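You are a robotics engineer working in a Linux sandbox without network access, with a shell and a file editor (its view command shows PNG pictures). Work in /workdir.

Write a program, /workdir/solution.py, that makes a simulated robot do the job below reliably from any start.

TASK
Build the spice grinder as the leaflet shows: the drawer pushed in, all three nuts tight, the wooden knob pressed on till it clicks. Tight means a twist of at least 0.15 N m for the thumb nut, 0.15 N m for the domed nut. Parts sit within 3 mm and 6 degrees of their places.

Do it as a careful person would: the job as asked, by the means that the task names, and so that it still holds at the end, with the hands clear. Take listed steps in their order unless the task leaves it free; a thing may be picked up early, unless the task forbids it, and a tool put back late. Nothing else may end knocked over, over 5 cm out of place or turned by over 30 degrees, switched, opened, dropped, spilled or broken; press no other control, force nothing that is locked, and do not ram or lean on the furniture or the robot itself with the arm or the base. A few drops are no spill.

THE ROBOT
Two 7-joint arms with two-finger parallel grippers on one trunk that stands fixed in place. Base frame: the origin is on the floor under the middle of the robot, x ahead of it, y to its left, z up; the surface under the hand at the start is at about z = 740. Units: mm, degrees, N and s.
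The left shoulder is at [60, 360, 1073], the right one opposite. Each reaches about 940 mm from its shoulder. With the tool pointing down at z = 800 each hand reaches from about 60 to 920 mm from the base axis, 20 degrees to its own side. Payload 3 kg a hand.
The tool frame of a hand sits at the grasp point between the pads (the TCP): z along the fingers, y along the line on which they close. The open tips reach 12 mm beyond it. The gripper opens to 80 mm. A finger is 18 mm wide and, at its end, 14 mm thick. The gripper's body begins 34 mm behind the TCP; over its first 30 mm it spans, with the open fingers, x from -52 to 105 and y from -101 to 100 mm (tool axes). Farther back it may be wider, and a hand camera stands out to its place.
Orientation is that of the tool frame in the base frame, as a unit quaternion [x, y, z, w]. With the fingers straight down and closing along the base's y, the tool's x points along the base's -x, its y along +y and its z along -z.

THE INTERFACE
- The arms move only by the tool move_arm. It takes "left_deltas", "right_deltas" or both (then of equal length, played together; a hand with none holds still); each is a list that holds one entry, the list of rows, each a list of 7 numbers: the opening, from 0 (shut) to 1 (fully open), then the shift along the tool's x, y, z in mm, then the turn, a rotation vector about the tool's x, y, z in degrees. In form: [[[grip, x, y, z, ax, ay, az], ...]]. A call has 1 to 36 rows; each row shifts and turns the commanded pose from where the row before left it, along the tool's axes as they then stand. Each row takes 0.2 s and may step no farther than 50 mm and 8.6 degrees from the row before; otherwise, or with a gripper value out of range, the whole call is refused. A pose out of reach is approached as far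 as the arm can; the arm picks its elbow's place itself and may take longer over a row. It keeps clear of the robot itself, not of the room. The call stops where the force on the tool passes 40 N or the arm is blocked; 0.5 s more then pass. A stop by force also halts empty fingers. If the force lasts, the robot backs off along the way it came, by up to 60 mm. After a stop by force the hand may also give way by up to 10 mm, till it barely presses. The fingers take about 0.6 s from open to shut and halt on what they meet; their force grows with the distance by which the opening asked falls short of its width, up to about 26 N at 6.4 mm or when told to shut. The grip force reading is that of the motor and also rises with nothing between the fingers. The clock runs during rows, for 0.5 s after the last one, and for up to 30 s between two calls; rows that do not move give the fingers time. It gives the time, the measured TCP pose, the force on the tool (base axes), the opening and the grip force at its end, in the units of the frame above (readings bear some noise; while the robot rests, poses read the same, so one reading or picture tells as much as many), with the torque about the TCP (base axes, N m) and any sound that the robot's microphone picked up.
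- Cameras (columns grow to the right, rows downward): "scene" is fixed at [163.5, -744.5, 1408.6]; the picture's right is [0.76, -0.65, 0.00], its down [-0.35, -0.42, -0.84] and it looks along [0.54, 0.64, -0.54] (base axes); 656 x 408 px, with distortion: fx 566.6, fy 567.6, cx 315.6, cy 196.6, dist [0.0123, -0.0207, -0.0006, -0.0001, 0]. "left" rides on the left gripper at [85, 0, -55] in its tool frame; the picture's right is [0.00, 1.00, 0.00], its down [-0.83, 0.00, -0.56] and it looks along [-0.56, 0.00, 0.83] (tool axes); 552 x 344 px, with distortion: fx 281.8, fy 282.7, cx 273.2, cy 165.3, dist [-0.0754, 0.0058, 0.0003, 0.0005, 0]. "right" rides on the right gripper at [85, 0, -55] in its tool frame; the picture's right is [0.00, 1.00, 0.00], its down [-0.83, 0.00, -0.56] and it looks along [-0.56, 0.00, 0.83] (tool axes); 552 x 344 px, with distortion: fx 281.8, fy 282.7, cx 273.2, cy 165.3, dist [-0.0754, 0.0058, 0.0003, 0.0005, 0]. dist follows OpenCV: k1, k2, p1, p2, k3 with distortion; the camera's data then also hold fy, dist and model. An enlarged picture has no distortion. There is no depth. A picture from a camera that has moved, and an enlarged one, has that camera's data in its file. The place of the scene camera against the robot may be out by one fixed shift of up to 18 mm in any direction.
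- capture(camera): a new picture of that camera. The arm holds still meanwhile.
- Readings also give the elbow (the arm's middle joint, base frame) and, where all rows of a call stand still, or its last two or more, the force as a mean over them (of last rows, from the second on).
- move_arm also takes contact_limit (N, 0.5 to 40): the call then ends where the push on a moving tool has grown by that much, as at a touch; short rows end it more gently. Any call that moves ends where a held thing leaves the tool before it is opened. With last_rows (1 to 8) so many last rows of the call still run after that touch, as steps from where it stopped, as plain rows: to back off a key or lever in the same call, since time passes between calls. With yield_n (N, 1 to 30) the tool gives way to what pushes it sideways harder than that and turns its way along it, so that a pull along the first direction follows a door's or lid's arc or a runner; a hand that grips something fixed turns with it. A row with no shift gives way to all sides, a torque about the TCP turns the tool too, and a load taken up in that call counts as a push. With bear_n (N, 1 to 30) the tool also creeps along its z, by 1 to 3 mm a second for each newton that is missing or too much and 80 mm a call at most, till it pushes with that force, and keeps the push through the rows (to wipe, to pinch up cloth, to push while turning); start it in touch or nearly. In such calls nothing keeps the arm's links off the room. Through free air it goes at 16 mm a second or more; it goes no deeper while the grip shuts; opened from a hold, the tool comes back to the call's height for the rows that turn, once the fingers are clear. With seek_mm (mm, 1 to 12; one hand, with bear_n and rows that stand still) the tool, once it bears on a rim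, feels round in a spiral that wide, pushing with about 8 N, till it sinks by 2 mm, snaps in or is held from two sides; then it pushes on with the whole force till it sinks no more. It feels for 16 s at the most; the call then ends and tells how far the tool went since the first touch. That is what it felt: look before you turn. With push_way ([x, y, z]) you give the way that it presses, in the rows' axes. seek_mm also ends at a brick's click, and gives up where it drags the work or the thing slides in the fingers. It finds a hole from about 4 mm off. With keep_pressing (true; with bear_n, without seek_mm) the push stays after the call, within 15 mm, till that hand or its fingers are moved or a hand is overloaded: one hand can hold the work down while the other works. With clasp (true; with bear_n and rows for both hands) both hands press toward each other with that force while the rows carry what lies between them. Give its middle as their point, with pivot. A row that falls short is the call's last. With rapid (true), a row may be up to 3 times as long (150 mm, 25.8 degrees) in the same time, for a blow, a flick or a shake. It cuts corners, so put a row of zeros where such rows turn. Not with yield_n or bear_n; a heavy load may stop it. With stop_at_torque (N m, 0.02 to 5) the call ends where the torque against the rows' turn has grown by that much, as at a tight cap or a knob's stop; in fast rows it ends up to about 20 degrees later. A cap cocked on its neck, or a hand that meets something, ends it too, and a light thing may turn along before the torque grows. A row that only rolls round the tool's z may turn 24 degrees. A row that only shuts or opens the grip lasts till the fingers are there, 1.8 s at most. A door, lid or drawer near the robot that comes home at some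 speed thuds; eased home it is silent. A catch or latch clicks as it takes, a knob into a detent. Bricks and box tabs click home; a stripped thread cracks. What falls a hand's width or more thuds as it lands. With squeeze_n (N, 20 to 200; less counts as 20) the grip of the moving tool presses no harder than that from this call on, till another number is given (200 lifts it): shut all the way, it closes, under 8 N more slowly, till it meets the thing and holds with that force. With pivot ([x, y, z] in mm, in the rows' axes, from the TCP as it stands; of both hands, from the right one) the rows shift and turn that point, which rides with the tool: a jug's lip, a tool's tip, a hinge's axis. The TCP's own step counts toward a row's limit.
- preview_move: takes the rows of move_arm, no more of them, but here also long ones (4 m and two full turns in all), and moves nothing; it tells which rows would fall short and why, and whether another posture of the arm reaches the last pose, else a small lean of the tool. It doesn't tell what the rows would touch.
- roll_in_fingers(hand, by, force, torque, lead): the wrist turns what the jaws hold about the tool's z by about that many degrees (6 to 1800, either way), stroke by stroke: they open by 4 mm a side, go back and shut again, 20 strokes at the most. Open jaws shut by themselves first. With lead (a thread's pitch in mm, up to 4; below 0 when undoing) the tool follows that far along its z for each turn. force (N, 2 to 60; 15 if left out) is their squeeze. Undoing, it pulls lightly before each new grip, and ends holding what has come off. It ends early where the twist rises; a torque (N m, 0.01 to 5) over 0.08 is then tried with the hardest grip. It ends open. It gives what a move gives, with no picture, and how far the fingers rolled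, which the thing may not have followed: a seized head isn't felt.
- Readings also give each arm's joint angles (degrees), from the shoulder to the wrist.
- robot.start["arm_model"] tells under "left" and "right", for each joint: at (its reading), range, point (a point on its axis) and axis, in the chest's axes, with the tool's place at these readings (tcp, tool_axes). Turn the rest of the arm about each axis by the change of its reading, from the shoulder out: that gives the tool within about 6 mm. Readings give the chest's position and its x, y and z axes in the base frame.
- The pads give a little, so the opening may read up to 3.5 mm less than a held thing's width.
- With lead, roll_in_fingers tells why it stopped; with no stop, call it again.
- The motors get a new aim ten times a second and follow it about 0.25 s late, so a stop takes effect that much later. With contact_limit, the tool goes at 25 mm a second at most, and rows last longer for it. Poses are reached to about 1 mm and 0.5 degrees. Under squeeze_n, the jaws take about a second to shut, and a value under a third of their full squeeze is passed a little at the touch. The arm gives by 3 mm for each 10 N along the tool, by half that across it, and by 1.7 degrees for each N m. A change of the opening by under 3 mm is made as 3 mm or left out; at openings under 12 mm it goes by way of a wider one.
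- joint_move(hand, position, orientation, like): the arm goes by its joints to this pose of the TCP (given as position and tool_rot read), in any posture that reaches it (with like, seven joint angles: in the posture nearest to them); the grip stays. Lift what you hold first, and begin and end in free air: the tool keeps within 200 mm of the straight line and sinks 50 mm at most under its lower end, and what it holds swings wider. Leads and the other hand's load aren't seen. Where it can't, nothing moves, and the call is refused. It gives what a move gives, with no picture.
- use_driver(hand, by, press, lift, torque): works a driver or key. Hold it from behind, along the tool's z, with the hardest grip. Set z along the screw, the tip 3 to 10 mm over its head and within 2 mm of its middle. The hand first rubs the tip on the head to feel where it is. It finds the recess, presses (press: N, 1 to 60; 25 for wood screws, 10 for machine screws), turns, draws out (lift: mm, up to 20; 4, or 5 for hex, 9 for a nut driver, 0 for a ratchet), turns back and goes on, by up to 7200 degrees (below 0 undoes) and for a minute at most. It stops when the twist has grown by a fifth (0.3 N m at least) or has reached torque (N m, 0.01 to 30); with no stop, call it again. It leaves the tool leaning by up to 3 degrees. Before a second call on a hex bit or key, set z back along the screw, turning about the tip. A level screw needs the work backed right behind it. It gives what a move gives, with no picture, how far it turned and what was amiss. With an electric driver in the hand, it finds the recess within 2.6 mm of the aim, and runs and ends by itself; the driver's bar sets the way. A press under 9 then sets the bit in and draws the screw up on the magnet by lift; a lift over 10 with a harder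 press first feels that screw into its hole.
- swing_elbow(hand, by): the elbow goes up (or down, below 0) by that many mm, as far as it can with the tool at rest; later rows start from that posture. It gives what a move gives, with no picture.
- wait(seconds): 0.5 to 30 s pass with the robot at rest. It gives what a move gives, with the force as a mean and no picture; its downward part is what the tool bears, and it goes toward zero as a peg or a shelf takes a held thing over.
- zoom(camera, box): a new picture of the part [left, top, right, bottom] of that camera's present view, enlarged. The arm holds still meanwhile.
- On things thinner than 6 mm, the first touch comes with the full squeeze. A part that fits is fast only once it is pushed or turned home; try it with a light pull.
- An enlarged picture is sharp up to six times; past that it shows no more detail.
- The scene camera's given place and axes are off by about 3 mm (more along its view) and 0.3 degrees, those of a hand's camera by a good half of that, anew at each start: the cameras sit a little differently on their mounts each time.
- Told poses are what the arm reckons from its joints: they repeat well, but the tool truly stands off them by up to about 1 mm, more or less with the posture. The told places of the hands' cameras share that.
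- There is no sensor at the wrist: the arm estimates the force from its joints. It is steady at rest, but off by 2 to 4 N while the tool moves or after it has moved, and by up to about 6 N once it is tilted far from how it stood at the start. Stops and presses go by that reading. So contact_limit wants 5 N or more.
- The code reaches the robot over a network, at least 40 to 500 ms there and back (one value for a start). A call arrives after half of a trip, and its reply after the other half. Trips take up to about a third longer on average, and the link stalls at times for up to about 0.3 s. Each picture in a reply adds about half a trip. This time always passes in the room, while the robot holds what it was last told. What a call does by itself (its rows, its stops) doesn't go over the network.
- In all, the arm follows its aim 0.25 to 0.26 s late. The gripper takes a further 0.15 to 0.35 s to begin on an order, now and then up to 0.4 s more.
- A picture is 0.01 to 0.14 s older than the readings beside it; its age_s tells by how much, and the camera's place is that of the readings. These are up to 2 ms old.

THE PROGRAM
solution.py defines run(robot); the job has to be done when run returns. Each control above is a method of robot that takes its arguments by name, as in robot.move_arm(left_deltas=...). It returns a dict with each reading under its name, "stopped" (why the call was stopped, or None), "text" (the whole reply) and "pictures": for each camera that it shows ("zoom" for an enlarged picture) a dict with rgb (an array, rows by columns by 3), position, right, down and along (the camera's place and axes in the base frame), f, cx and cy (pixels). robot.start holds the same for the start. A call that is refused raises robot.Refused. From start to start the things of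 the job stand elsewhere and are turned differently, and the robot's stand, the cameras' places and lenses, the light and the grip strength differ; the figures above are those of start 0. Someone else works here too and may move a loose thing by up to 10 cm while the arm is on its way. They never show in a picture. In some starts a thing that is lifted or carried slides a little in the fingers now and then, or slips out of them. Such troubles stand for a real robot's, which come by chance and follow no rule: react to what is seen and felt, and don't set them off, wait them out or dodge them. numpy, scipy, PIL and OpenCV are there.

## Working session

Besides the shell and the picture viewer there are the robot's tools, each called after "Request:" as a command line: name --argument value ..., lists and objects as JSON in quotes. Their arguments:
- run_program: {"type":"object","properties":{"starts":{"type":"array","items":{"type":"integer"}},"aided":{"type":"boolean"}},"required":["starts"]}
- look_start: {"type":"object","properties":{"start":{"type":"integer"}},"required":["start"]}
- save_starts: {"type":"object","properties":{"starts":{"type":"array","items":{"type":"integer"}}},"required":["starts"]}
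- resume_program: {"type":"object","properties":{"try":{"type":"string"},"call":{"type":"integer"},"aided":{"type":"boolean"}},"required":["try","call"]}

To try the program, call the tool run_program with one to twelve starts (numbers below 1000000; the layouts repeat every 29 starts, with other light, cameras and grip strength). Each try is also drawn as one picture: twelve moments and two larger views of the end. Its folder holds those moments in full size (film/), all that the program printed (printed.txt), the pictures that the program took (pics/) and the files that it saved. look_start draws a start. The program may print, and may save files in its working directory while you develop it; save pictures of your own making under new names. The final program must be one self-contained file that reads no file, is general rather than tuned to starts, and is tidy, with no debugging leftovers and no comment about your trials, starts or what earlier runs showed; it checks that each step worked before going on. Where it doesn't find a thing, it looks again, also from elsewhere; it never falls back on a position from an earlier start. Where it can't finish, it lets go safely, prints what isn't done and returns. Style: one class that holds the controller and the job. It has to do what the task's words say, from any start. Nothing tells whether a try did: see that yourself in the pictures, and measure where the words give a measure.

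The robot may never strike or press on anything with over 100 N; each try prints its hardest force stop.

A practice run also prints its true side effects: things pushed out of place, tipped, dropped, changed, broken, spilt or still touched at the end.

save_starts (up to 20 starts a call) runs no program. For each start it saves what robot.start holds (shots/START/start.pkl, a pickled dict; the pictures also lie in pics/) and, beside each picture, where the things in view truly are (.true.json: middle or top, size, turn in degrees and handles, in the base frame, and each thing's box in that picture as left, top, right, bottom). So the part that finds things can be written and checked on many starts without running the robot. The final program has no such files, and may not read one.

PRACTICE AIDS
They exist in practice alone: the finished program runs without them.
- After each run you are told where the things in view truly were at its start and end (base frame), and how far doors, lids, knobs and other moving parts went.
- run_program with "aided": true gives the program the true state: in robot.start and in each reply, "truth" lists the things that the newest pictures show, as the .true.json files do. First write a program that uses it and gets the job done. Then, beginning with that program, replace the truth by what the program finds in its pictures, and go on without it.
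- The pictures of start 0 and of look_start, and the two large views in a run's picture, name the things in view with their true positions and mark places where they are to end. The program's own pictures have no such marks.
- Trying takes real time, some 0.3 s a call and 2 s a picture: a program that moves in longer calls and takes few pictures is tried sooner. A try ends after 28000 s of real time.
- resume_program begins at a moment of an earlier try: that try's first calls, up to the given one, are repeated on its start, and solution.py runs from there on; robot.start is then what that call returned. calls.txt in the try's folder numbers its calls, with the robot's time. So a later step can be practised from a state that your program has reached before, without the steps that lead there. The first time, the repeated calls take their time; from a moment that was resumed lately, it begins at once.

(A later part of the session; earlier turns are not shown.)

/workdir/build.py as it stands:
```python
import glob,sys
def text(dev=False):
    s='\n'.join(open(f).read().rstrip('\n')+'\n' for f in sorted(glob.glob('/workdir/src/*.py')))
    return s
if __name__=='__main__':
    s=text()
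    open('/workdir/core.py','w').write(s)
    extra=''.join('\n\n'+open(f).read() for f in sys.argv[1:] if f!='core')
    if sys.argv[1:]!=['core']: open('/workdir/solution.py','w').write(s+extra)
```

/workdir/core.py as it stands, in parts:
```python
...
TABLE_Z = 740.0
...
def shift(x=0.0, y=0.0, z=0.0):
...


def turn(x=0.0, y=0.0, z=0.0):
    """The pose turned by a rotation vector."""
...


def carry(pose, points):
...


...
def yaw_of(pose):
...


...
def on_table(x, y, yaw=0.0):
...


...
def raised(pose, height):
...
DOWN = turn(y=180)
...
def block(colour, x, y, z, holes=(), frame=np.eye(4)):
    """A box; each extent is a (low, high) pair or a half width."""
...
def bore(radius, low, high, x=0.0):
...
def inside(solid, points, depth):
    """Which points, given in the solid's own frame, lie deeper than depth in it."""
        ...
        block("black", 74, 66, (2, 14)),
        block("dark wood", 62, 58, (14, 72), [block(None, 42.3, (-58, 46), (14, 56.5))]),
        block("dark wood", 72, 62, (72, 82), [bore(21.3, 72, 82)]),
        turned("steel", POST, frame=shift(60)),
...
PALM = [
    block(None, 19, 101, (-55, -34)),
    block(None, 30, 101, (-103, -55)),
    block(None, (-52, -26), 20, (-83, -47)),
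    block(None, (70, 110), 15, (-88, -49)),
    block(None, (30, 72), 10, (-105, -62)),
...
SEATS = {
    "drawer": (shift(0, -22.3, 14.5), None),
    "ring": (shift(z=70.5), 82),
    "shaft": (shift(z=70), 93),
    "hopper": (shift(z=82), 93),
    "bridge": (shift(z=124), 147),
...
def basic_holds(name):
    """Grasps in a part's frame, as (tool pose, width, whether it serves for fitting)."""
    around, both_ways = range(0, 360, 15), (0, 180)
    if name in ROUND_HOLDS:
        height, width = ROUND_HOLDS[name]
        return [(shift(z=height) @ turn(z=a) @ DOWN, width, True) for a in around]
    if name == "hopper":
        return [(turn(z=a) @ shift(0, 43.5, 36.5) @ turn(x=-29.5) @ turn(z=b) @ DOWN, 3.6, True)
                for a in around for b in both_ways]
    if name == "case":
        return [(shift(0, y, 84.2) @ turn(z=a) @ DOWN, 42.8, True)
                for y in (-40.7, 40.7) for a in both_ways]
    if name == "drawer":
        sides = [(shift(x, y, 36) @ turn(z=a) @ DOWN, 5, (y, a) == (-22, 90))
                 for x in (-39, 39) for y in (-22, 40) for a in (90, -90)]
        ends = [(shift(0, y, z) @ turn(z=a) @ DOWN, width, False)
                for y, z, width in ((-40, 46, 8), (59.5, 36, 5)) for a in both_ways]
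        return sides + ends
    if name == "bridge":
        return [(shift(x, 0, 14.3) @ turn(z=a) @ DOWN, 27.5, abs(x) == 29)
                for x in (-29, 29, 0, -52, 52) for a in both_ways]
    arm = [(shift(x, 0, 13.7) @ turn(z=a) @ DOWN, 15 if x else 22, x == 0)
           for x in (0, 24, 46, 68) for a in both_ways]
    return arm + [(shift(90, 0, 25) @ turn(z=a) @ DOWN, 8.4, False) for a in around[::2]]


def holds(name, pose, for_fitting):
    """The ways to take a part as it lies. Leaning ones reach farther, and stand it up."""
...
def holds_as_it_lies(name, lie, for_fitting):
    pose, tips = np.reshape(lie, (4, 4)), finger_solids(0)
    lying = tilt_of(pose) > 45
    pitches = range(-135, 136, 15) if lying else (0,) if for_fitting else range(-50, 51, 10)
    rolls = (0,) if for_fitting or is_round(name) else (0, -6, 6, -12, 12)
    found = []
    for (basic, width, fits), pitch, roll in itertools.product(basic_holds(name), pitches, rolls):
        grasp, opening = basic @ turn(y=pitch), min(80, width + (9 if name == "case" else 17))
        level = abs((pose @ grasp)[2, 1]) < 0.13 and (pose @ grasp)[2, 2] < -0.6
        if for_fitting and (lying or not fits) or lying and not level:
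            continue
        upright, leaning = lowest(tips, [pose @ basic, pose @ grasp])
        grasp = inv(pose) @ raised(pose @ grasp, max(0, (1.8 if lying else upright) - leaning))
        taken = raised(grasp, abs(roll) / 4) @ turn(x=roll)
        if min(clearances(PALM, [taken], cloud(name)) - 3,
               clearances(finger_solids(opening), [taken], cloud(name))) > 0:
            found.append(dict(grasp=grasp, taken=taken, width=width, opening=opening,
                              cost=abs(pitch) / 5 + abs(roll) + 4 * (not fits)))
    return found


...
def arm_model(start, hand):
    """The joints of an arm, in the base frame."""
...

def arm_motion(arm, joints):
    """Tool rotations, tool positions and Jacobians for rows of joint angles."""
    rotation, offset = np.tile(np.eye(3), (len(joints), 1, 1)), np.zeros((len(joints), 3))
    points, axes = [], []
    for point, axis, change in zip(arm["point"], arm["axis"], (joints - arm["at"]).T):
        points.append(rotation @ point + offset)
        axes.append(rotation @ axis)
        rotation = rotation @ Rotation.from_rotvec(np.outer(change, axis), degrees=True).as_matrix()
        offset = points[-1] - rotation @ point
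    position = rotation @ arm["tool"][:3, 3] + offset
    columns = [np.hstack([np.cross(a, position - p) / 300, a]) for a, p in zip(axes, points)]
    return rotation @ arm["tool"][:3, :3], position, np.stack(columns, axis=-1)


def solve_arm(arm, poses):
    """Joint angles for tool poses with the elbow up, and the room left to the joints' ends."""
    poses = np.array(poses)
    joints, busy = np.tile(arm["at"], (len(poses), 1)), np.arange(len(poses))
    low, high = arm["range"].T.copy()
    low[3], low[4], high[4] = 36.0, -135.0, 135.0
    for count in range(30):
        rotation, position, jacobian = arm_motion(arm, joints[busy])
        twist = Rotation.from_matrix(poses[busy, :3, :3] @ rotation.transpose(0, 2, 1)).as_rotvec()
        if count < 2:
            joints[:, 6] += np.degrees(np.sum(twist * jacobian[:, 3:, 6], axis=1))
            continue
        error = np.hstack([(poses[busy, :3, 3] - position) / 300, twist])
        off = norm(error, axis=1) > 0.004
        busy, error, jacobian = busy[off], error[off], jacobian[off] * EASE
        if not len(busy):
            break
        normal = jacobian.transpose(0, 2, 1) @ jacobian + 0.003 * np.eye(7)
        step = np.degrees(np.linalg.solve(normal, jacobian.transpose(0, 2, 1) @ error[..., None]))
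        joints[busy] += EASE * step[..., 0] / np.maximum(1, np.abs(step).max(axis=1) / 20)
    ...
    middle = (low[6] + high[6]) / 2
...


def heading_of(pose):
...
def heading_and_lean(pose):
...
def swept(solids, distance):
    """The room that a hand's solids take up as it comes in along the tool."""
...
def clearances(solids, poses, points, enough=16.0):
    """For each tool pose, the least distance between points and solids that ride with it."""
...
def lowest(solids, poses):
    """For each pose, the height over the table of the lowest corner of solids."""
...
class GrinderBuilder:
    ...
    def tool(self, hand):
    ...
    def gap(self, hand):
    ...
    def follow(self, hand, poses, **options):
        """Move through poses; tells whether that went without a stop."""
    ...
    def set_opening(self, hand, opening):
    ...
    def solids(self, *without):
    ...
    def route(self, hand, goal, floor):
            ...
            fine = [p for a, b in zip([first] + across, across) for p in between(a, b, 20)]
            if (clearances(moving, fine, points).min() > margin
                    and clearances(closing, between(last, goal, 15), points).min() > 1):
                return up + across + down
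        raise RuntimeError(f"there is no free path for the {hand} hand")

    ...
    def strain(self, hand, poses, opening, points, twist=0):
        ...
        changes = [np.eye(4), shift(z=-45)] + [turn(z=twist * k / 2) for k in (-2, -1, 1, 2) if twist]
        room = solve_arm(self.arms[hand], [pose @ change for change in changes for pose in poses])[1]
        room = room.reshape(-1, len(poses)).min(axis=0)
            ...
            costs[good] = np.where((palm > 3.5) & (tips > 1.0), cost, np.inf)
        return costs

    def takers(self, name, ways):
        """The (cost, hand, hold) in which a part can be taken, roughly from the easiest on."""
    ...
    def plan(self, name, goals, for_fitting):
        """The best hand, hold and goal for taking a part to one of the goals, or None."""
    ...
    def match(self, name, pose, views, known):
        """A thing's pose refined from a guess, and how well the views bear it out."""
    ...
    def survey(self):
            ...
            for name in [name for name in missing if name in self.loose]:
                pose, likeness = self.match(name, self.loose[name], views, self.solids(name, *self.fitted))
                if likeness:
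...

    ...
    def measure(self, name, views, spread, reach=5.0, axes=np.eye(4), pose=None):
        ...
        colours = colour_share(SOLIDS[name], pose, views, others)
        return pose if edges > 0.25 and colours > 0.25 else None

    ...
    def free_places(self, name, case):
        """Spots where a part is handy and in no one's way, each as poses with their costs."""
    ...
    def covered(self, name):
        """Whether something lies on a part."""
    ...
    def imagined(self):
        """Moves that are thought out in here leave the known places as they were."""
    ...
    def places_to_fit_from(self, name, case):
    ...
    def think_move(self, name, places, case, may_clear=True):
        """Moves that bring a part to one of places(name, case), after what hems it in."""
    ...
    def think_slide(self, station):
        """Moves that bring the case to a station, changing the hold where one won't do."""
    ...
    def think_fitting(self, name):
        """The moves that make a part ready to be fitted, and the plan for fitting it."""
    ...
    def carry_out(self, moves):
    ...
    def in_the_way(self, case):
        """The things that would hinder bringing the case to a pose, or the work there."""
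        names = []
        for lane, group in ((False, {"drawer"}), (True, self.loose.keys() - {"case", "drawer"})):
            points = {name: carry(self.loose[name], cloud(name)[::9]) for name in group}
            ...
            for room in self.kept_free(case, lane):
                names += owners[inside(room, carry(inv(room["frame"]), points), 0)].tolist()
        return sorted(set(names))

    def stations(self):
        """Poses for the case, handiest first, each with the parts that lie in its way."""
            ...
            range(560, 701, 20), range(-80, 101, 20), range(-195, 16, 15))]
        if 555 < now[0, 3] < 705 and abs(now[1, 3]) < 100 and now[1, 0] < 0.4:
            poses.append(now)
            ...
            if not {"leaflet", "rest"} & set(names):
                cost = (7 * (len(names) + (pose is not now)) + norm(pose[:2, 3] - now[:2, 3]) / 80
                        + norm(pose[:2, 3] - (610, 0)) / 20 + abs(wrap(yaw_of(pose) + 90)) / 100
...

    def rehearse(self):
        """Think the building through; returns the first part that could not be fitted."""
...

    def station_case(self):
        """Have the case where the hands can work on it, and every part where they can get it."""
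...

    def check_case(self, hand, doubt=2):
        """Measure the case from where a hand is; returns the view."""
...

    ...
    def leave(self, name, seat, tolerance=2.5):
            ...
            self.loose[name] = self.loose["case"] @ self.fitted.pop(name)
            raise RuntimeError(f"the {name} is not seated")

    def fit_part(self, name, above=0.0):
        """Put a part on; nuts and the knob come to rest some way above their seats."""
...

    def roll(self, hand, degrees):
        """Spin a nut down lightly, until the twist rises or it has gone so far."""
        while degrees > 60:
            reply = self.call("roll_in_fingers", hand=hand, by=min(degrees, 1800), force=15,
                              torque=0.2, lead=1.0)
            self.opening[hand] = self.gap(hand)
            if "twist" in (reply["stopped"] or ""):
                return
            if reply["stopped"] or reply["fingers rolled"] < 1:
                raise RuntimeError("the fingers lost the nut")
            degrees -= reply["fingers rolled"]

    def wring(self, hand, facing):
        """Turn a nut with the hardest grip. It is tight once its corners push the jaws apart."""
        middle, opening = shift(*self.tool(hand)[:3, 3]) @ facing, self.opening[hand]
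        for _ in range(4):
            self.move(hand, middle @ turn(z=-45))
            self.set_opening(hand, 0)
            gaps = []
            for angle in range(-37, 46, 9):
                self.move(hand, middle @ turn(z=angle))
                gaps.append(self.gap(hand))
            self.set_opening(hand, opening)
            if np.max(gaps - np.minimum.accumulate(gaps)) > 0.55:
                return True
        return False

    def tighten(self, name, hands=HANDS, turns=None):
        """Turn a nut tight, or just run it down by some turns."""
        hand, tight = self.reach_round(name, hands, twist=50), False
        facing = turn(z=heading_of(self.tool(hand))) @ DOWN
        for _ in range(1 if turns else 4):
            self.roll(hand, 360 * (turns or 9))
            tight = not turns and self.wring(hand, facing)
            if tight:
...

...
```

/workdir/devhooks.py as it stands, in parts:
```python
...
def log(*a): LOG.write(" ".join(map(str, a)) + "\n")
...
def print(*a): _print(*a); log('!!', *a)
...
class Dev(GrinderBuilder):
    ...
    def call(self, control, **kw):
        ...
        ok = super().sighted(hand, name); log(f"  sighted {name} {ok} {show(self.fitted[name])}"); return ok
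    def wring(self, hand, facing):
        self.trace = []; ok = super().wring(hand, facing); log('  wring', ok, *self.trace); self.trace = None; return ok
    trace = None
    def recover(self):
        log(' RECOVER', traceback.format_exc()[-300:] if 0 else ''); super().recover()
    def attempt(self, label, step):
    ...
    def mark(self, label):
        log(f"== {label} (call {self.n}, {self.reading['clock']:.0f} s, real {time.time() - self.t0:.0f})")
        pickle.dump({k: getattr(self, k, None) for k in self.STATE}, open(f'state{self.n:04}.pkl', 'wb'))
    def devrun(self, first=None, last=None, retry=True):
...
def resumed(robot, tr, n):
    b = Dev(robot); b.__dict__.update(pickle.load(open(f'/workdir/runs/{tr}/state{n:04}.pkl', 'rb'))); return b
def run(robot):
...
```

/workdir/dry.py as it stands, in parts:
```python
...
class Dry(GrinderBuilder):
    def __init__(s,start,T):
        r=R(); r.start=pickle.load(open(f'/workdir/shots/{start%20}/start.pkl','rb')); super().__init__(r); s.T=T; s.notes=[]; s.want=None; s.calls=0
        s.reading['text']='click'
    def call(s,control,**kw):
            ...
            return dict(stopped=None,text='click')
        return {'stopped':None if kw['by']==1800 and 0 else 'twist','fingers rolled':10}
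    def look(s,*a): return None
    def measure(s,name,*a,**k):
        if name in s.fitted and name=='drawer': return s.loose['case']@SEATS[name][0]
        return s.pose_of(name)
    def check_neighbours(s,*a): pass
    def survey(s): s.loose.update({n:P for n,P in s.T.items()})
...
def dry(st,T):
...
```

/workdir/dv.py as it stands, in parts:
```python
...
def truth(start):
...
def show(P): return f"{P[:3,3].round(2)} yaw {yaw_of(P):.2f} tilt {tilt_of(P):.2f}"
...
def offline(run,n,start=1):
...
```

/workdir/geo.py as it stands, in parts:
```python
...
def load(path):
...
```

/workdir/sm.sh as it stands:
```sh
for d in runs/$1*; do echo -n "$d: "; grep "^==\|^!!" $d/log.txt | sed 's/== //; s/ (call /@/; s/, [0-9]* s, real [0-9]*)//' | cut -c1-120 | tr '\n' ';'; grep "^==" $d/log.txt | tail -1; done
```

```bash
cd /workdir; for s in 13 19; do grep -A7 "== ring" runs/030_start$s/log.txt | cut -c1-220; grep -A4 "^ slide" runs/030_start$s/log.txt | cut -c1-200; done; echo; grep -B3 -A4 "^ slide" runs/030_start9/log.txt | cut -c1-250; echo;  grep -A9 "== run down" runs/030_start18/log.txt | cut -c1-200;  grep -A4 "== ring" runs/030_start18/log.txt | cut -c1-200; grep -A14 "== run down" runs/030_start14/log.txt | cut -c1-200
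```

```text
== ring (call 62, 131 s, real 143)
 pick ring right at [877. -95. 767.] heading -180 lean [-0. 40. -0.]
  see #67 ring: OK q0.81 c0.59 [878.31 -94.34 740.47] y-0.00 t0.08 moved(tool) [ 2.18 -0.33 -0.25] [0.01 0.01 0.01] true-err [ 1.33 -0.34  0.47] yaw 125.0 tilt 0
   #72 154s r {'contact_limit': 10} p[874.6, -95.2, 774.9] F[-0.7, 0.5, 0.7] gap 68.2 stopped in row 8 (right hand): the arm was blocked (forearm on something outside); the com the right forearm leant on something, up to
   #73 156s r {} p[845.8, -95.2, 808.8] F[-0.4, 0.0, 0.0] gap 68.2  the right forearm leant on something, up to 4 N
!! ring: the right hand met something
 RECOVER 
 survey {'leafle': (946.0, -398.0, -89), 'case': (603.0, -44.0, -169), 'hopper': (587.0, 281.0, 0), 'bridge': (663.0, -273.0, 110), 'rest': (636.0, -282.0, 110), 'crank': (672.0, -507.0, 77), 'ring': (877.0, -95.0, 0), '
 slide [600.   -40.   739.88] y-165.00 t0.00
  see #26 case: OK q0.68 c0.64 [603.3  -43.24 738.67] y-168.44 t0.25 moved(tool) [ 0.04 -0.25  2.28] [ 0.07 -0.03  3.2 ] true-err [-0.   -0.35 -0.83] yaw -168.0 tilt 0
== drawer (call 26, 67 s, real 109)
 pick drawer left at [537. 139. 775.] heading -180 lean [ 0.  0. -0.]
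  see #31 drawer: OK q0.64 c0.59 [514.2   99.84 738.82] y90.74 t0.20 moved(tool) [-1.3   0.42  0.51] [-0.02  0.15 -0.38] true-err [-1.87 -0.17 -0.68] yaw 90.0 tilt 0
== ring (call 63, 117 s, real 144)
 pick ring right at [879. -63. 767.] heading -165 lean [-0. 40. -0.]
  see #68 ring: OK q0.73 c0.61 [880.21 -63.12 740.02] y0.00 t0.02 moved(tool) [ 2.02  0.24 -0.05] [-0.01  0.15 -0.01] true-err [ 0.21 -0.12  0.02] yaw -159.0 tilt 0
   #72 136s r {'contact_limit': 10} p[874.5, -66.5, 777.6] F[-1.4, 1.5, 2.4] gap 68.9 stopped in row 7 (right hand): the arm was blocked (forearm on something outside); the com the right forearm leant on something, up to
!! ring: the right hand met something
 RECOVER 
 survey {'leafle': (945.0, -400.0, -82), 'case': (641.0, 18.0, -133), 'hopper': (483.0, -45.0, 0), 'bridge': (735.0, -209.0, 92), 'rest': (707.0, -210.0, 92), 'crank': (706.0, -341.0, -104), 'ring': (879.0, -63.0, 0), 'k
 pick ring right at [879. -63. 767.] heading -165 lean [ 0. 40. -0.]
 slide [640.    20.   739.74] y-135.00 t0.00
  see #28 case: OK q0.76 c0.60 [641.05  18.11 738.78] y-133.32 t0.12 moved(tool) [-0.22 -0.15  0.78] [ 0.01 -0.03 -1.67] true-err [ 0.2   0.12 -0.72] yaw -133.0 tilt 0
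== drawer (call 28, 65 s, real 115)
 pick drawer left at [493. 287. 775.] heading -56 lean [-0.  0. -0.]
  see #33 drawer: OK q0.71 c0.51 [474.36 246.42 738.04] y-146.39 t0.30 moved(tool) [-1.62  1.11  0.97] [-0.04  0.14 -0.04] true-err [ 0.39 -1.69 -1.46] yaw -146.0 tilt 0

  see #35 case: OK q0.71 c0.65 [888.04  45.6  738.37] y58.80 t0.04 moved(tool) [-0.58  0.52  0.19] [0.09 0.13 0.26] true-err [-0.01 -0.42 -1.13] yaw 59.0 tilt 0
   #37 81s l {'contact_limit': 10} p[852.9, 67.0, 828.1] F[-0.7, 0.7, 1.0] gap 51.9  
  gap 44.1
 slide [640.    20.   738.55] y15.00 t0.00
   #42 90s l {} p[748.1, 67.5, 836.3] F[1.0, 0.7, 5.1] gap 0.0 stopped in row 20 (left hand): the held thing left the tool; the commanded pose is now the 
  see #45 case: OK q0.25 c0.51 [788.47  28.9  749.19] y37.90 t0.92 moved(tool) [ -7.32 -11.36   3.44] [0.16 0.08 0.34] true-err [-5.51  0.56  9.68] yaw 40.0 tilt 0
!! case: the case was held up on its way
 RECOVER 

== run down (call 192, 321 s, real 264)
  see #194 case: OK q0.78 c0.42 [577.65  62.37 738.54] y-104.83 t0.58 moved(tool) [ 0.28 -0.4  -0.32] [-0.12 -0.08  0.06] true-err [ 0.29 -0.28 -0.97] yaw -105.0 tilt 0
  see #195 first thumb nut: OK q0.59 c0.67 [561.55   3.65 877.98] y30.18 t0.26 moved(tool) [-0.07  0.72  0.43] [ 0.45  0.21 -0.01] true-err [-0.42  0.65 -0.02] yaw -157.0 tilt 0
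  sighted first thumb nut True [ 59.52  -0.19 140.03] y135.01 t0.72
   #199 332s r {'contact_limit': 10} p[562.0, 3.1, 892.8] F[1.4, 1.2, 0.6] gap 35.0  
   #204 401s r {'by': 1800, 'force': 15, 'torque': 0.2, 'lead': 1.0} p[561.8, 3.0, 890.2] F[-0.4, -0.6, -2.6] gap 34.8  fingers rolled: 1000.0 | strokes: 7
   #205 463s r {'by': 944.0000000000002, 'force': 15, 'torque': 0.2, 'lead': 1.0} p[561.4, 3.2, 887.1] F[0.5, -0.5, -1.1] gap 34.8  fingers rolled: 900.0 | strokes: 6
  see #207 case: FAIL q0.89 c0.15 [577.66  62.25 739.29] y-104.96 t0.67 moved(tool) [-0.11  0.04 -0.76] [-0.08  0.07  0.13] true-err [ 0.19  0.54 -0.21] yaw -105.0 tilt 0
!! run down: the case is not where it was
 RECOVER 
== ring (call 57, 122 s, real 140)
 pick ring left at [846. 277. 766.] heading 0 lean [0. 0. 0.]
  see #61 ring: FAIL q0.01 c0.00 [846.79 277.1  740.09] y0.00 t0.04 moved(tool) [-0.76  0.44  0.03] [0.   0.01 0.  ] true-err [87.79 25.11  0.09] yaw -7.0 tilt 0
!! ring: the ring is not where it was
 RECOVER 
== run down (call 194, 304 s, real 263)
  see #196 case: OK q0.70 c0.67 [679.62  21.56 737.94] y-134.32 t0.61 moved(tool) [ 0.72  0.15 -0.15] [-0.02 -0.07 -0.09] true-err [-0.03 -0.88 -1.57] yaw -134.0 tilt 0
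  see #197 first thumb nut: OK q0.56 c0.65 [636.35 -21.88 877.81] y45.69 t0.15 moved(tool) [-0.04  0.23 -0.07] [ 0.16  0.37 -0.  ] true-err [-0.65 -0.9  -0.19] yaw -67.0 tilt 0
  sighted first thumb nut True [ 59.85  -0.31 140.51] y-179.99 t0.60
   #199 311s r {'contact_limit': 10} p[636.3, -22.0, 893.2] F[-0.5, 2.5, -0.6] gap 34.7  
   #200 373s r {'by': 1800, 'force': 15, 'torque': 0.2, 'lead': 1.0} p[637.2, -22.0, 891.1] F[0.0, 2.2, -0.9] gap 34.7  fingers rolled: 1000.0 | strokes: 7
   #201 433s r {'by': 944.0000000000002, 'force': 15, 'torque': 0.2, 'lead': 1.0} p[636.8, -21.9, 889.5] F[-0.6, 1.0, -2.1] gap 34.7  fingers rolled: 900.0 | strokes: 6
  see #203 case: OK q0.79 c0.45 [678.87  21.36 738.05] y-134.11 t0.51 moved(tool) [-0.32 -0.71 -0.13] [ 0.19  0.02 -0.21] true-err [-0.55 -0.15 -1.45] yaw -134.0 tilt 0
  see #204 first thumb nut: OK q0.57 c0.59 [636.6  -22.33 871.84] y45.90 t0.43 moved(tool) [ 0.08  0.37 -2.32] [ 0.16 -0.23 -0.  ] true-err [-0.35 -0.33 -1.16] yaw -167.0 tilt 0
  sighted first thumb nut True [ 59.59  -0.03 134.32] y-179.99 t0.86
== second thumb nut (call 204, 435 s, real 331)
 pick second thumb nut left at [606. 152. 754.] heading -30 lean [0. 0. 0.]
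!! second thumb nut: there is no free path for the right hand
 RECOVER 
!! second thumb nut: there is no free path for the right hand
```

```bash
cd /workdir; python vv.py 030_start9 35 45 names=none gain=1.8 w=560; cat > t13.py <<'E'
from dv import *
b=offline('030_start5',160,5); b.reading=dict(b.robot.start)
print(show(b.loose['bridge']),show(b.loose['rest']),b.covered('bridge'))
for f in (True,False):
    print([(l,len(o)) for l,o in b.takers('bridge',holds('bridge',b.loose['bridge'],f))])
t=time.time(); P=b.places_to_fit_from('bridge',b.loose['case']); print(len(b.free_places('bridge',b.loose['case'])),len(P),time.time()-t)
print(b.plan('bridge',P,False))
E
python t13.py
```

```text
[ 740.07 -136.88  749.12] yaw 99.36 tilt 0.11 [ 712.65 -141.5   738.87] yaw 99.19 tilt 0.05 False
[(0.0, 0)]
[(0.0, 0), (4.0, 8), (8.0, 16), (12.0, 16), (16.0, 16), (20.0, 16), (24.0, 13)]
21 0 2.0263283252716064
None
```

View /workdir/m1.png

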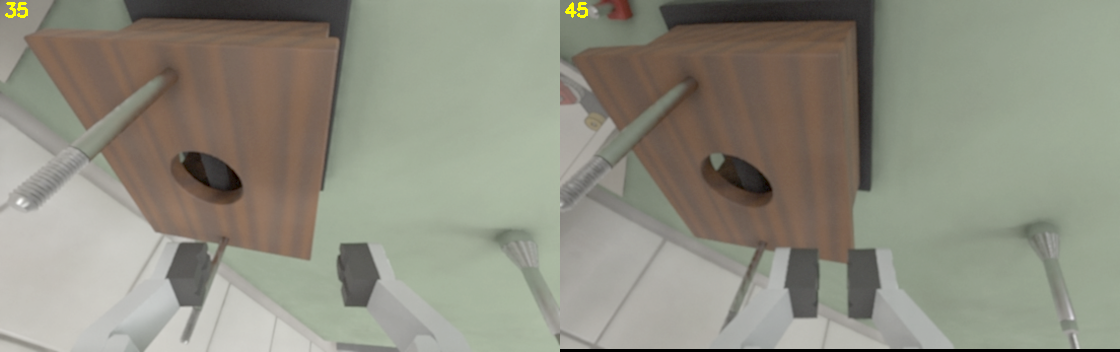

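```bash
cd /workdir; python - <<'E'
from dv import *
st=pickle.load(open('shots/13/start.pkl','rb')); a=arm_model(st,'right')
print(a['point'],a['axis'],a['range'].T,a['tool'][:3,3],st['right_elbow'],a['at'])
E
sed -n '70,74p' runs/030_start13/calls.txt | cut -c1-300; ls runs/030_start13 | grep -v pkl;  grep -n "" runs/030_start14/calls.txt | sed -n '200,202p' | cut -c1-300
```

```text
[[  60.14 -359.98 1073.1 ]
 [  60.14 -359.98 1073.1 ]
 [  11.55 -364.5  1385.3 ]
 [  91.74 -350.06 1398.  ]
 [ 436.72 -290.93 1219.9 ]
 [ 436.72 -290.93 1219.9 ]
 [ 523.51 -276.49 1112.9 ]] [[ 0.    0.    1.  ]
 [-0.09  1.    0.  ]
 [-0.15 -0.01  0.99]
 [-0.18  0.98 -0.01]
 [ 0.77  0.13 -0.63]
 [-0.16  0.99  0.  ]
 [ 0.    0.   -1.  ]] [[-164.  -99. -164.    6. -164.  -33. -209.]
 [ 164.   99.  164.  174.  164.  179.  119.]] [ 523.61 -276.39 1012.9 ] [91.9, -350.0, 1398.0] [  5.31  -8.89   4.82 137.96   0.97  50.9    9.49]
70 150.8 s move_arm
71 151.8 s move_arm
72 154.2 s move_arm
73 155.8 s move_arm
74 157.2 s move_arm
calls.txt
film
film.png
log.txt
pics
printed.txt
solution.py
200:200 373.1 s roll_in_fingers
201:201 433.4 s roll_in_fingers
202:202 434.9 s move_arm
```

```bash
cd /workdir; cat > ed.py <<'E'
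class F:
    def __init__(s,name): import glob; s.p=glob.glob(f'/workdir/src/{name}*')[0] if name[0].isdigit() else name; s.s=open(s.p).read()
    def rep(s,a,b):
        assert s.s.count(a)>=1,('missing',a); s.s=s.s.replace(a,b); s.save(); return s
    def cut(s,a,b,new):
        i=s.s.index(a); j=s.s.index(b,i+1) if b else len(s.s); s.s=s.s[:i]+new+s.s[j:]; s.save(); return s
    def save(s): open(s.p,'w').write(s.s)
E
python - <<'E'
from ed import F
f=F('50')
f.cut("def arm_motion","def solve_arm",'''def arm_posture(arm, joints):
    """Tool rotations and positions, and the joints' points and axes, for rows of angles."""
    rotation, offset = np.tile(np.eye(3), (len(joints), 1, 1)), np.zeros((len(joints), 3))
    points, axes = [], []
    for point, axis, change in zip(arm["point"], arm["axis"], (joints - arm["at"]).T):
        points.append(rotation @ point + offset)
        axes.append(rotation @ axis)
        rotation = rotation @ Rotation.from_rotvec(np.outer(change, axis), degrees=True).as_matrix()
        offset = points[-1] - rotation @ point
    position = rotation @ arm["tool"][:3, 3] + offset
    return rotation @ arm["tool"][:3, :3], position, np.array(points), np.array(axes)


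def forearm_clearance(arm, joints, points):
    """For rows of joint angles, how far the forearm keeps from the points and the table."""
    _, _, places, axes = arm_posture(arm, joints)
    elbow, wrist = places[3], places[4]
    balls = np.array([wrist + share * (elbow - wrist) + side * 65 * axes[5]
                      for share in (0, 0.15, 0.3, 0.5, 0.7) for side in (-1, 0, 1)])
    gaps = cKDTree(points[points[:, 2] > TABLE_Z + 30]).query(balls, distance_upper_bound=100)[0]
    return np.minimum(gaps, balls[..., 2] - TABLE_Z).min(axis=0) - 62


''')
f.rep("        rotation, position, jacobian = arm_motion(arm, joints[busy])\n","        rotation, position, points, axes = arm_posture(arm, joints[busy])\n        jacobian = np.dstack([np.cross(axes, position - points) / 300, axes]).transpose(1, 2, 0)\n")
f=F('60')
f.rep('''            if (clearances(moving, fine, points).min() > margin
''','''            if (clearances(moving, fine, points).min() > margin
                    and forearm_clearance(self.arms[hand], joints[len(up):], points).min() > 0
''')
f.cut("        room = solve_arm(self.arms[hand], [pose @ change","        return costs",'''        joints, room = solve_arm(self.arms[hand], [pose @ change for change in changes for pose in poses])
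        room = room.reshape(-1, len(poses)).min(axis=0)
        good = np.flatnonzero((room > 4) & (lowest(fingers, poses) > 0.8))
        if len(good):
            poses = np.array(poses)[good]
            bulk = np.min([clearances(swept(PALM, 45), poses, points), lowest(PALM, poses),
                           forearm_clearance(self.arms[hand], joints[good], points)], axis=0)
            tips = clearances(swept(fingers, 45), poses, points)
            cost = (np.maximum(0, 15 - bulk) ** 2 / 12 + np.maximum(0, 8 - tips) ** 2 / 6
                    + np.maximum(0, 25 - room[good]) / 3 + [abs(heading_of(p)) / 90 for p in poses])
            costs[good] = np.where((bulk > 3.5) & (tips > 1.0), cost, np.inf)
''')
f.rep("return pose if edges > 0.25 and colours > 0.25 else None","return pose if edges > 0.33 and edges + colours > 0.7 else None")
f=F('20')
f.rep("""block("dark wood", 62, 58, (14, 72), [block(None, 42.3, (-58, 46), (14, 56.5))]),""","""block("dark wood", 62, 58, (14, 72),
              [block(None, 42.3, (-58, 46), (14, 56.5)), bore(21.3, 70, 72)]),""")
f=F('25')
f.rep("shift(0, y, 84.2)","shift(0, y, 83.3)")
f.rep("taken = raised(grasp, abs(roll) / 4) @ turn(x=roll)",'''taken = raised(grasp, abs(roll) * (-0.4 if name == "case" else 0.25)) @ turn(x=roll)''')
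f=F('70')
f.cut("    def station_case","    def check_case",'''    def think_station(self):
        """Moves that bring the case where the hands can work, and parts where they can get them."""
        for station, first in itertools.islice(self.stations(), 40):
            while len(set(first)) == len(first):
                with self.imagined():
                    try:
                        moves = [move for name in first
                                 for move in self.think_move(name, self.places_aside, station)]
                        if station is not self.loose["case"]:
                            moves += self.think_slide(station)
                    except RuntimeError:
                        break
                    first.append(self.rehearse())
                if first[-1] is None:
                    return moves
        raise RuntimeError("there is no room to work on the case")

    # ------------------------------------------------------------ the steps

    def station_case(self):
        for _ in range(5):
            moves = self.think_station()
            if not moves:
                return
            self.carry_out(moves)

''')
f.rep('''        return None

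    # ------------------------------------------------------------ the steps

''','''        return None

''')
f.rep("if 555 < now[0, 3] < 705 and abs(now[1, 3]) < 100 and now[1, 0] < 0.4:","if 550 < now[0, 3] < 710 and abs(now[1, 3]) < 110 and now[1, 0] < 0.4:")
f.rep("                names += owners[inside(room, carry(inv(room[\"frame\"]), points), 0)].tolist()","                names += owners[inside(room, carry(inv(room[\"frame\"]), points), slack)].tolist()")
f.rep('''        names = []
        for lane, group''','''        names, slack = [], 7 * (case is self.loose["case"])
        for lane, group''')
f.rep("cost = (7 * (len(names) + (pose is not now))","cost = (7 * len(names) + 10 * (pose is not now)")
f.rep('''            raise RuntimeError(f"the {name} is not seated")
''','''            raise RuntimeError(f"the {name} is not seated")
        self.fitted[name] = seat @ turn(z=yaw_of(inv(seat) @ self.fitted[name]) * (name == "crank"))
''')
f.cut("    def roll(self","    def tighten(",'''    def roll(self, hand, degrees):
        """Spin a nut down lightly, until the twist rises or it has gone so far."""
        wrist, reply = self.reading[hand + "_joint angles"][6], dict(stopped=None)
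        while degrees > 60 and not reply["stopped"]:
            reply = self.call("roll_in_fingers", hand=hand, by=min(degrees, 1800), force=15,
                              torque=0.2, lead=1.0)
            degrees -= max(reply["fingers rolled"], 300)
        self.opening[hand] = self.gap(hand)
        back = np.linspace(0, wrist - self.reading[hand + "_joint angles"][6], 21)
        self.follow(hand, [self.tool(hand) @ turn(z=angle) for angle in back[1:]])

    def wring(self, hand):
        """Turn a nut with the hardest grip. It is tight once its corners push the jaws apart."""
        middle, opening = self.tool(hand), self.opening[hand]
        for _ in range(4):
            self.move(hand, middle @ turn(z=-45))
            self.set_opening(hand, 0)
            gaps = []
            for angle in range(-37, 46, 9):
                self.move(hand, middle @ turn(z=angle))
                gaps.append(self.gap(hand))
            self.set_opening(hand, opening)
            if np.max(gaps - np.minimum.accumulate(gaps)) > 0.55:
                break
        self.move(hand, middle)
        return np.max(gaps - np.minimum.accumulate(gaps)) > 0.55

''')
f.rep("        facing = turn(z=heading_of(self.tool(hand))) @ DOWN\n","").rep("self.wring(hand, facing)","self.wring(hand)")
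F('devhooks.py').rep("def wring(self, hand, facing)","def wring(self, hand)").rep("super().wring(hand, facing)","super().wring(hand)")
F('dry.py').rep("s.reading['text']='click'","s.reading['text']='click'").rep("'fingers rolled':10}","'fingers rolled':10,'text':''}")
E
python build.py core; cat > t14.py <<'E'
from dry import *
T=truth(9); T['case']=on_table(793,29,40); T['drawer']=on_table(459,-160,-74)
dry(9,T)
E
(OMP_NUM_THREADS=1 python dry.py 0 1 2 3 4 5 6 7 8 9 > d1.txt 2>&1 &); sleep 1; OMP_NUM_THREADS=1 python dry.py 10 11 12 13 14 15 16 17 18 19 > d2.txt 2>&1; python t14.py; cat d1.txt d2.txt
```

```text
9 OK 15s 254 case:l>[620, 40]@-45 domed nut:r[0, -10]>[740, -140] knob:r[0, 50]>[520, -280]
0 OK 17s 268 domed nut:l[0, -10]>[440, -160] case:l>[680, 20]@-150 crank:r[0, 10]>[496, -260]@0 collar:r>[520, -100] knob:r[0, 50]>[440, -40]
1 OK 44s 281 domed nut:l>[440, -100] ring:l>[440, -240] knob:r[0, -20]>[500, -160] case:l>[580, 20]@-105 bushing:l[0, 40]>[740, 140]
2 OK 29s 259 ring:l>[680, 280] case:l>[640, 100]@-150 drawer:l[0, -10]>[441, 441]@-45 knob:r[0, -20]>[580, -100]
3 OK 16s 263 ring:l[0, -20]>[740, 300] case:r>[700, -20]@-150 second nut:r[0, -10]>[480, 80] knob:r[0, 50]>[580, -300]
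4 OK 14s 242 drawer:l>[481, 359]@-135 case:l[0, -20]>[680, 60]@-90 knob:r[0, 50]>[460, -200]
5 OK 17s 251 drawer:l>[741, 180]@-75 case:l>[560, 100]@-60 bridge:r[0, 10]>[520, -320]@180 knob:r[0, 50]>[700, -260]
6 OK 20s 272 collar:r>[500, -100] case:l>[560, 60]@-120 drawer:l[0, -20]>[441, -300]@-105 domed nut:r[0, -10]>[720, 0] knob:r[0, -20]>[600, -300]
7 OK 24s 296 bushing:l[0, -10]>[540, 0] domed nut:l[0, -10]>[460, 40] case:l>[700, 100]@0 drawer:l>[441, -120]@-105 shaft:l[0, -30]>[740, 260] first nut:r>[540, 200] knob:l[0, 50]>[480, 20]
8 OK 19s 273 drawer:l>[721, 440]@-105 case:l>[620, 40]@-105 ring:l[0, -10]>[740, 380] second nut:r[0, -10]>[600, -120] domed nut:r[0, 40]>[740, -100] knob:r[0, 50]>[620, -180]
9 OK 14s 267 drawer:r>[521, -440]@-105 case:l[12, -10]>[620, 40]@-45 domed nut:r[0, -10]>[740, -140] knob:r[0, 50]>[520, -280]
10 OK 20s 269 case:r>[620, 0]@-45 drawer:l[0, 10]>[481, 220]@-75 ring:r[0, -10]>[440, -60] knob:r[0, -20]>[580, -280]
11 OK 19s 280 bushing:l[0, -10]>[460, -60] second nut:l>[480, 240] case:l>[620, 40]@-120 bridge:r[12, 0]>[740, -420]@180 domed nut:r[0, -10]>[520, -100] knob:r[0, 50]>[440, -180]
12 OK 26s 264 drawer:r>[501, -361]@-135 knob:r[0, 50]>[460, -100] case:l>[620, 40]@-120 ring:l[0, -20]>[740, 200] crank:r>[529, -269]@-45
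13 OK 19s 248 case:r>[620, -40]@-165 ring:r[0, 50]>[520, 120] knob:r[0, -20]>[740, -180]
14 OK 14s 250 second nut:l>[480, -40] case:l>[680, 20]@-120 knob:r[0, 50]>[600, -180]
15 OK 31s 283 case:l>[700, 80]@-135 drawer:l[0, 10]>[481, 440]@-75 ring:l[0, -20]>[560, 220] bridge:r[12, -10]>[740, -340]@180 crank:l[0, 10]>[771, 351]@-135 knob:r[0, -20]>[680, -200]
16 OK 54s 260 case:l>[640, 100]@-135 ring:l[0, -10]>[740, 320] crank:r[5, -30]>[709, -371]@45 knob:r[0, -20]>[620, -100]
17 OK 48s 271 collar:r[0, -10]>[460, 40] knob:r[0, -20]>[480, -60] case:l>[700, 20]@-150 second nut:r>[580, -80] crank:l[-5, 40]>[711, 271]@-135
18 OK 16s 254 case:l>[580, 60]@-105 bushing:l[0, 40]>[740, 180] knob:r[0, 50]>[540, -160]
19 OK 17s 241 case:r>[640, 20]@-150 ring:r[0, 30]>[560, -180] knob:r[0, 50]>[580, -280]
```

```bash
cd /workdir; python - <<'E'
from ed import F
f=F('60')
f.rep('''                pose, likeness = self.match(name, self.loose[name], views, self.solids(name, *self.fitted))''','''                guess = self.loose[name]
                if name == "case":
                    guess = on_table(*guess[:2, 3], yaw_of(guess))
                pose, likeness = self.match(name, guess, views, self.solids(name, *self.fitted))''')
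F('devhooks.py').rep("log(' RECOVER', traceback.format_exc()[-300:] if 0 else ''); super().recover()","self.mark('RECOVER'); super().recover(); self.mark('RECOVERED')").rep("'lens')","'lens', 'reading')").rep("b.__dict__.update(pickle.load(open(f'/workdir/runs/{tr}/state{n:04}.pkl', 'rb')))","b.__dict__.update(pickle.load(open(f'/workdir/runs/{tr}/state{n:04}.pkl', 'rb')), reading=dict(b.reading))")
F('devhooks.py').rep("for k in self.STATE}, open","for k in self.STATE} | dict(reading={k: v for k, v in self.reading.items() if k not in ('pictures', 'truth')}), open")
F('sm.sh').rep('grep "^==\\|^!!" $d/log.txt','grep "^==\\|^!!" $d/log.txt | grep -v RECOVER')
E
cat > t13.py <<'E'
from dv import *
for st,n,p,h in ((13,62,(874.6,-95.2,774.9),-180),(19,63,(874.5,-66.5,777.6),-165)):
    b=offline(f'030_start{st}',n,st)
    P=shift(*p)@turn(z=h)@DOWN@turn(y=40); j,room=solve_arm(b.arms['right'],[P]); print(j,forearm_clearance(b.arms['right'],j,b.points('ring')))
    with b.imagined():
        m,_=b.think_fitting('ring'); P=b.robot and None
    for name,hand,way,goal in m: P=b.loose[name]@way['taken']; j,room=solve_arm(b.arms[hand],[P]); print(name,hand,heading_and_lean(P),j,forearm_clearance(b.arms[hand],j,b.points('ring')))
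E
python t13.py
```

```text
[[  17.49   72.61   -1.6    58.03  -42.28   14.45 -124.45]] [-3.89]
ring right (np.float64(-179.9830582955407), array([-0.04, 49.91,  0.  ])) [[ 19.76  75.75  -9.01  53.8  -66.92   8.18 -95.2 ]] [23.15]
[[  20.49   74.32   -2.29   58.01  -10.46    7.96 -164.49]] [-7.46]
ring right (np.float64(-150.00745745728756), array([ 0.03, 29.86, -0.  ])) [[  18.46   80.08    2.53   43.2     7.23   27.6  -197.29]] [26.38]
```

```bash
cd /workdir; cat > e1.py <<'E'
def run(robot):
    b=resumed(robot,'030_start14',194)
    for n in ('drawer','ring','shaft','hopper'): b.fitted[n]=SEATS[n][0]
    b.devrun(first='run down',retry=False)
E
python build.py devhooks.py e1.py
```

```text
(no output)
```

Request:
resume_program --try "030_start14" --call 194 --aided true

```text
start 14: the program ran to its end; ended at 867 s after 173 calls; force stops 0; side effects: none; picture: runs/031_start14/film.png
truly, at the start (base frame, mm): spice grinder case middle [752.0, 54.0, 813.0], turned 100.0 degrees; grinder drawer middle [468.0, 102.0, 762.0], turned 90.0 degrees; grinding ring middle [817.0, 211.0, 751.0], turned 161.0 degrees; cone shaft middle [713.0, 339.0, 791.0], turned -103.0 degrees; copper hopper middle [529.0, 266.0, 761.0], turned 36.0 degrees; iron bridge middle [804.0, -164.0, 754.0], turned -107.0 degrees; white bushing middle [810.0, 280.0, 747.0], turned 114.0 degrees; notched collar middle [544.0, -318.0, 744.0], turned 141.0 degrees; red crank middle [606.0, -140.0, 752.0], turned 5.0 degrees; thumb nut middle [606.0, 153.0, 747.0], turned -24.0 degrees; thumb nut middle [584.0, 26.0, 747.0], turned -113.0 degrees; domed nut middle [563.0, -58.0, 749.0], turned -141.0 degrees; wooden knob middle [594.0, -217.0, 754.0],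 turned 74.0 degrees; grinder parts rest middle [778.0, -155.0, 745.0], turned -107.0 degrees; leaflet middle [983.0, -165.0, 873.0], turned -88.0 degrees
truly, at the end (base frame, mm): spice grinder case middle [679.0, 22.0, 813.0], turned -134.0 degrees; grinder drawer middle [663.0, 37.0, 776.0], turned -134.0 degrees; grinding ring middle [678.0, 22.0, 821.0], turned 165.0 degrees; cone shaft middle [678.0, 23.0, 861.0], turned -72.0 degrees; copper hopper middle [678.0, 21.0, 843.0], turned 22.0 degrees; iron bridge middle [678.0, 22.0, 868.0], turned -134.0 degrees; white bushing middle [678.0, 23.0, 873.0], turned 153.0 degrees; notched collar middle [678.0, 23.0, 886.0], turned 135.0 degrees; red crank middle [664.0, 66.0, 896.0], turned 108.0 degrees; thumb nut middle [720.0, 65.0, 879.0], turned -102.0 degrees; thumb nut middle [637.0, -21.0, 879.0], turned 31.0 degrees; domed nut middle [563.0, -58.0, 749.0], turned -141.0 degrees; wooden knob middle [597.0, -217.0, 754.0], turned 27.0 degrees; grinder parts rest middle [778.0, -156.0, 745.0], turned -107.0 degrees; leaflet middle [983.0, -165.0, 873.0], turned -88.0 degrees
FAILED crank
```

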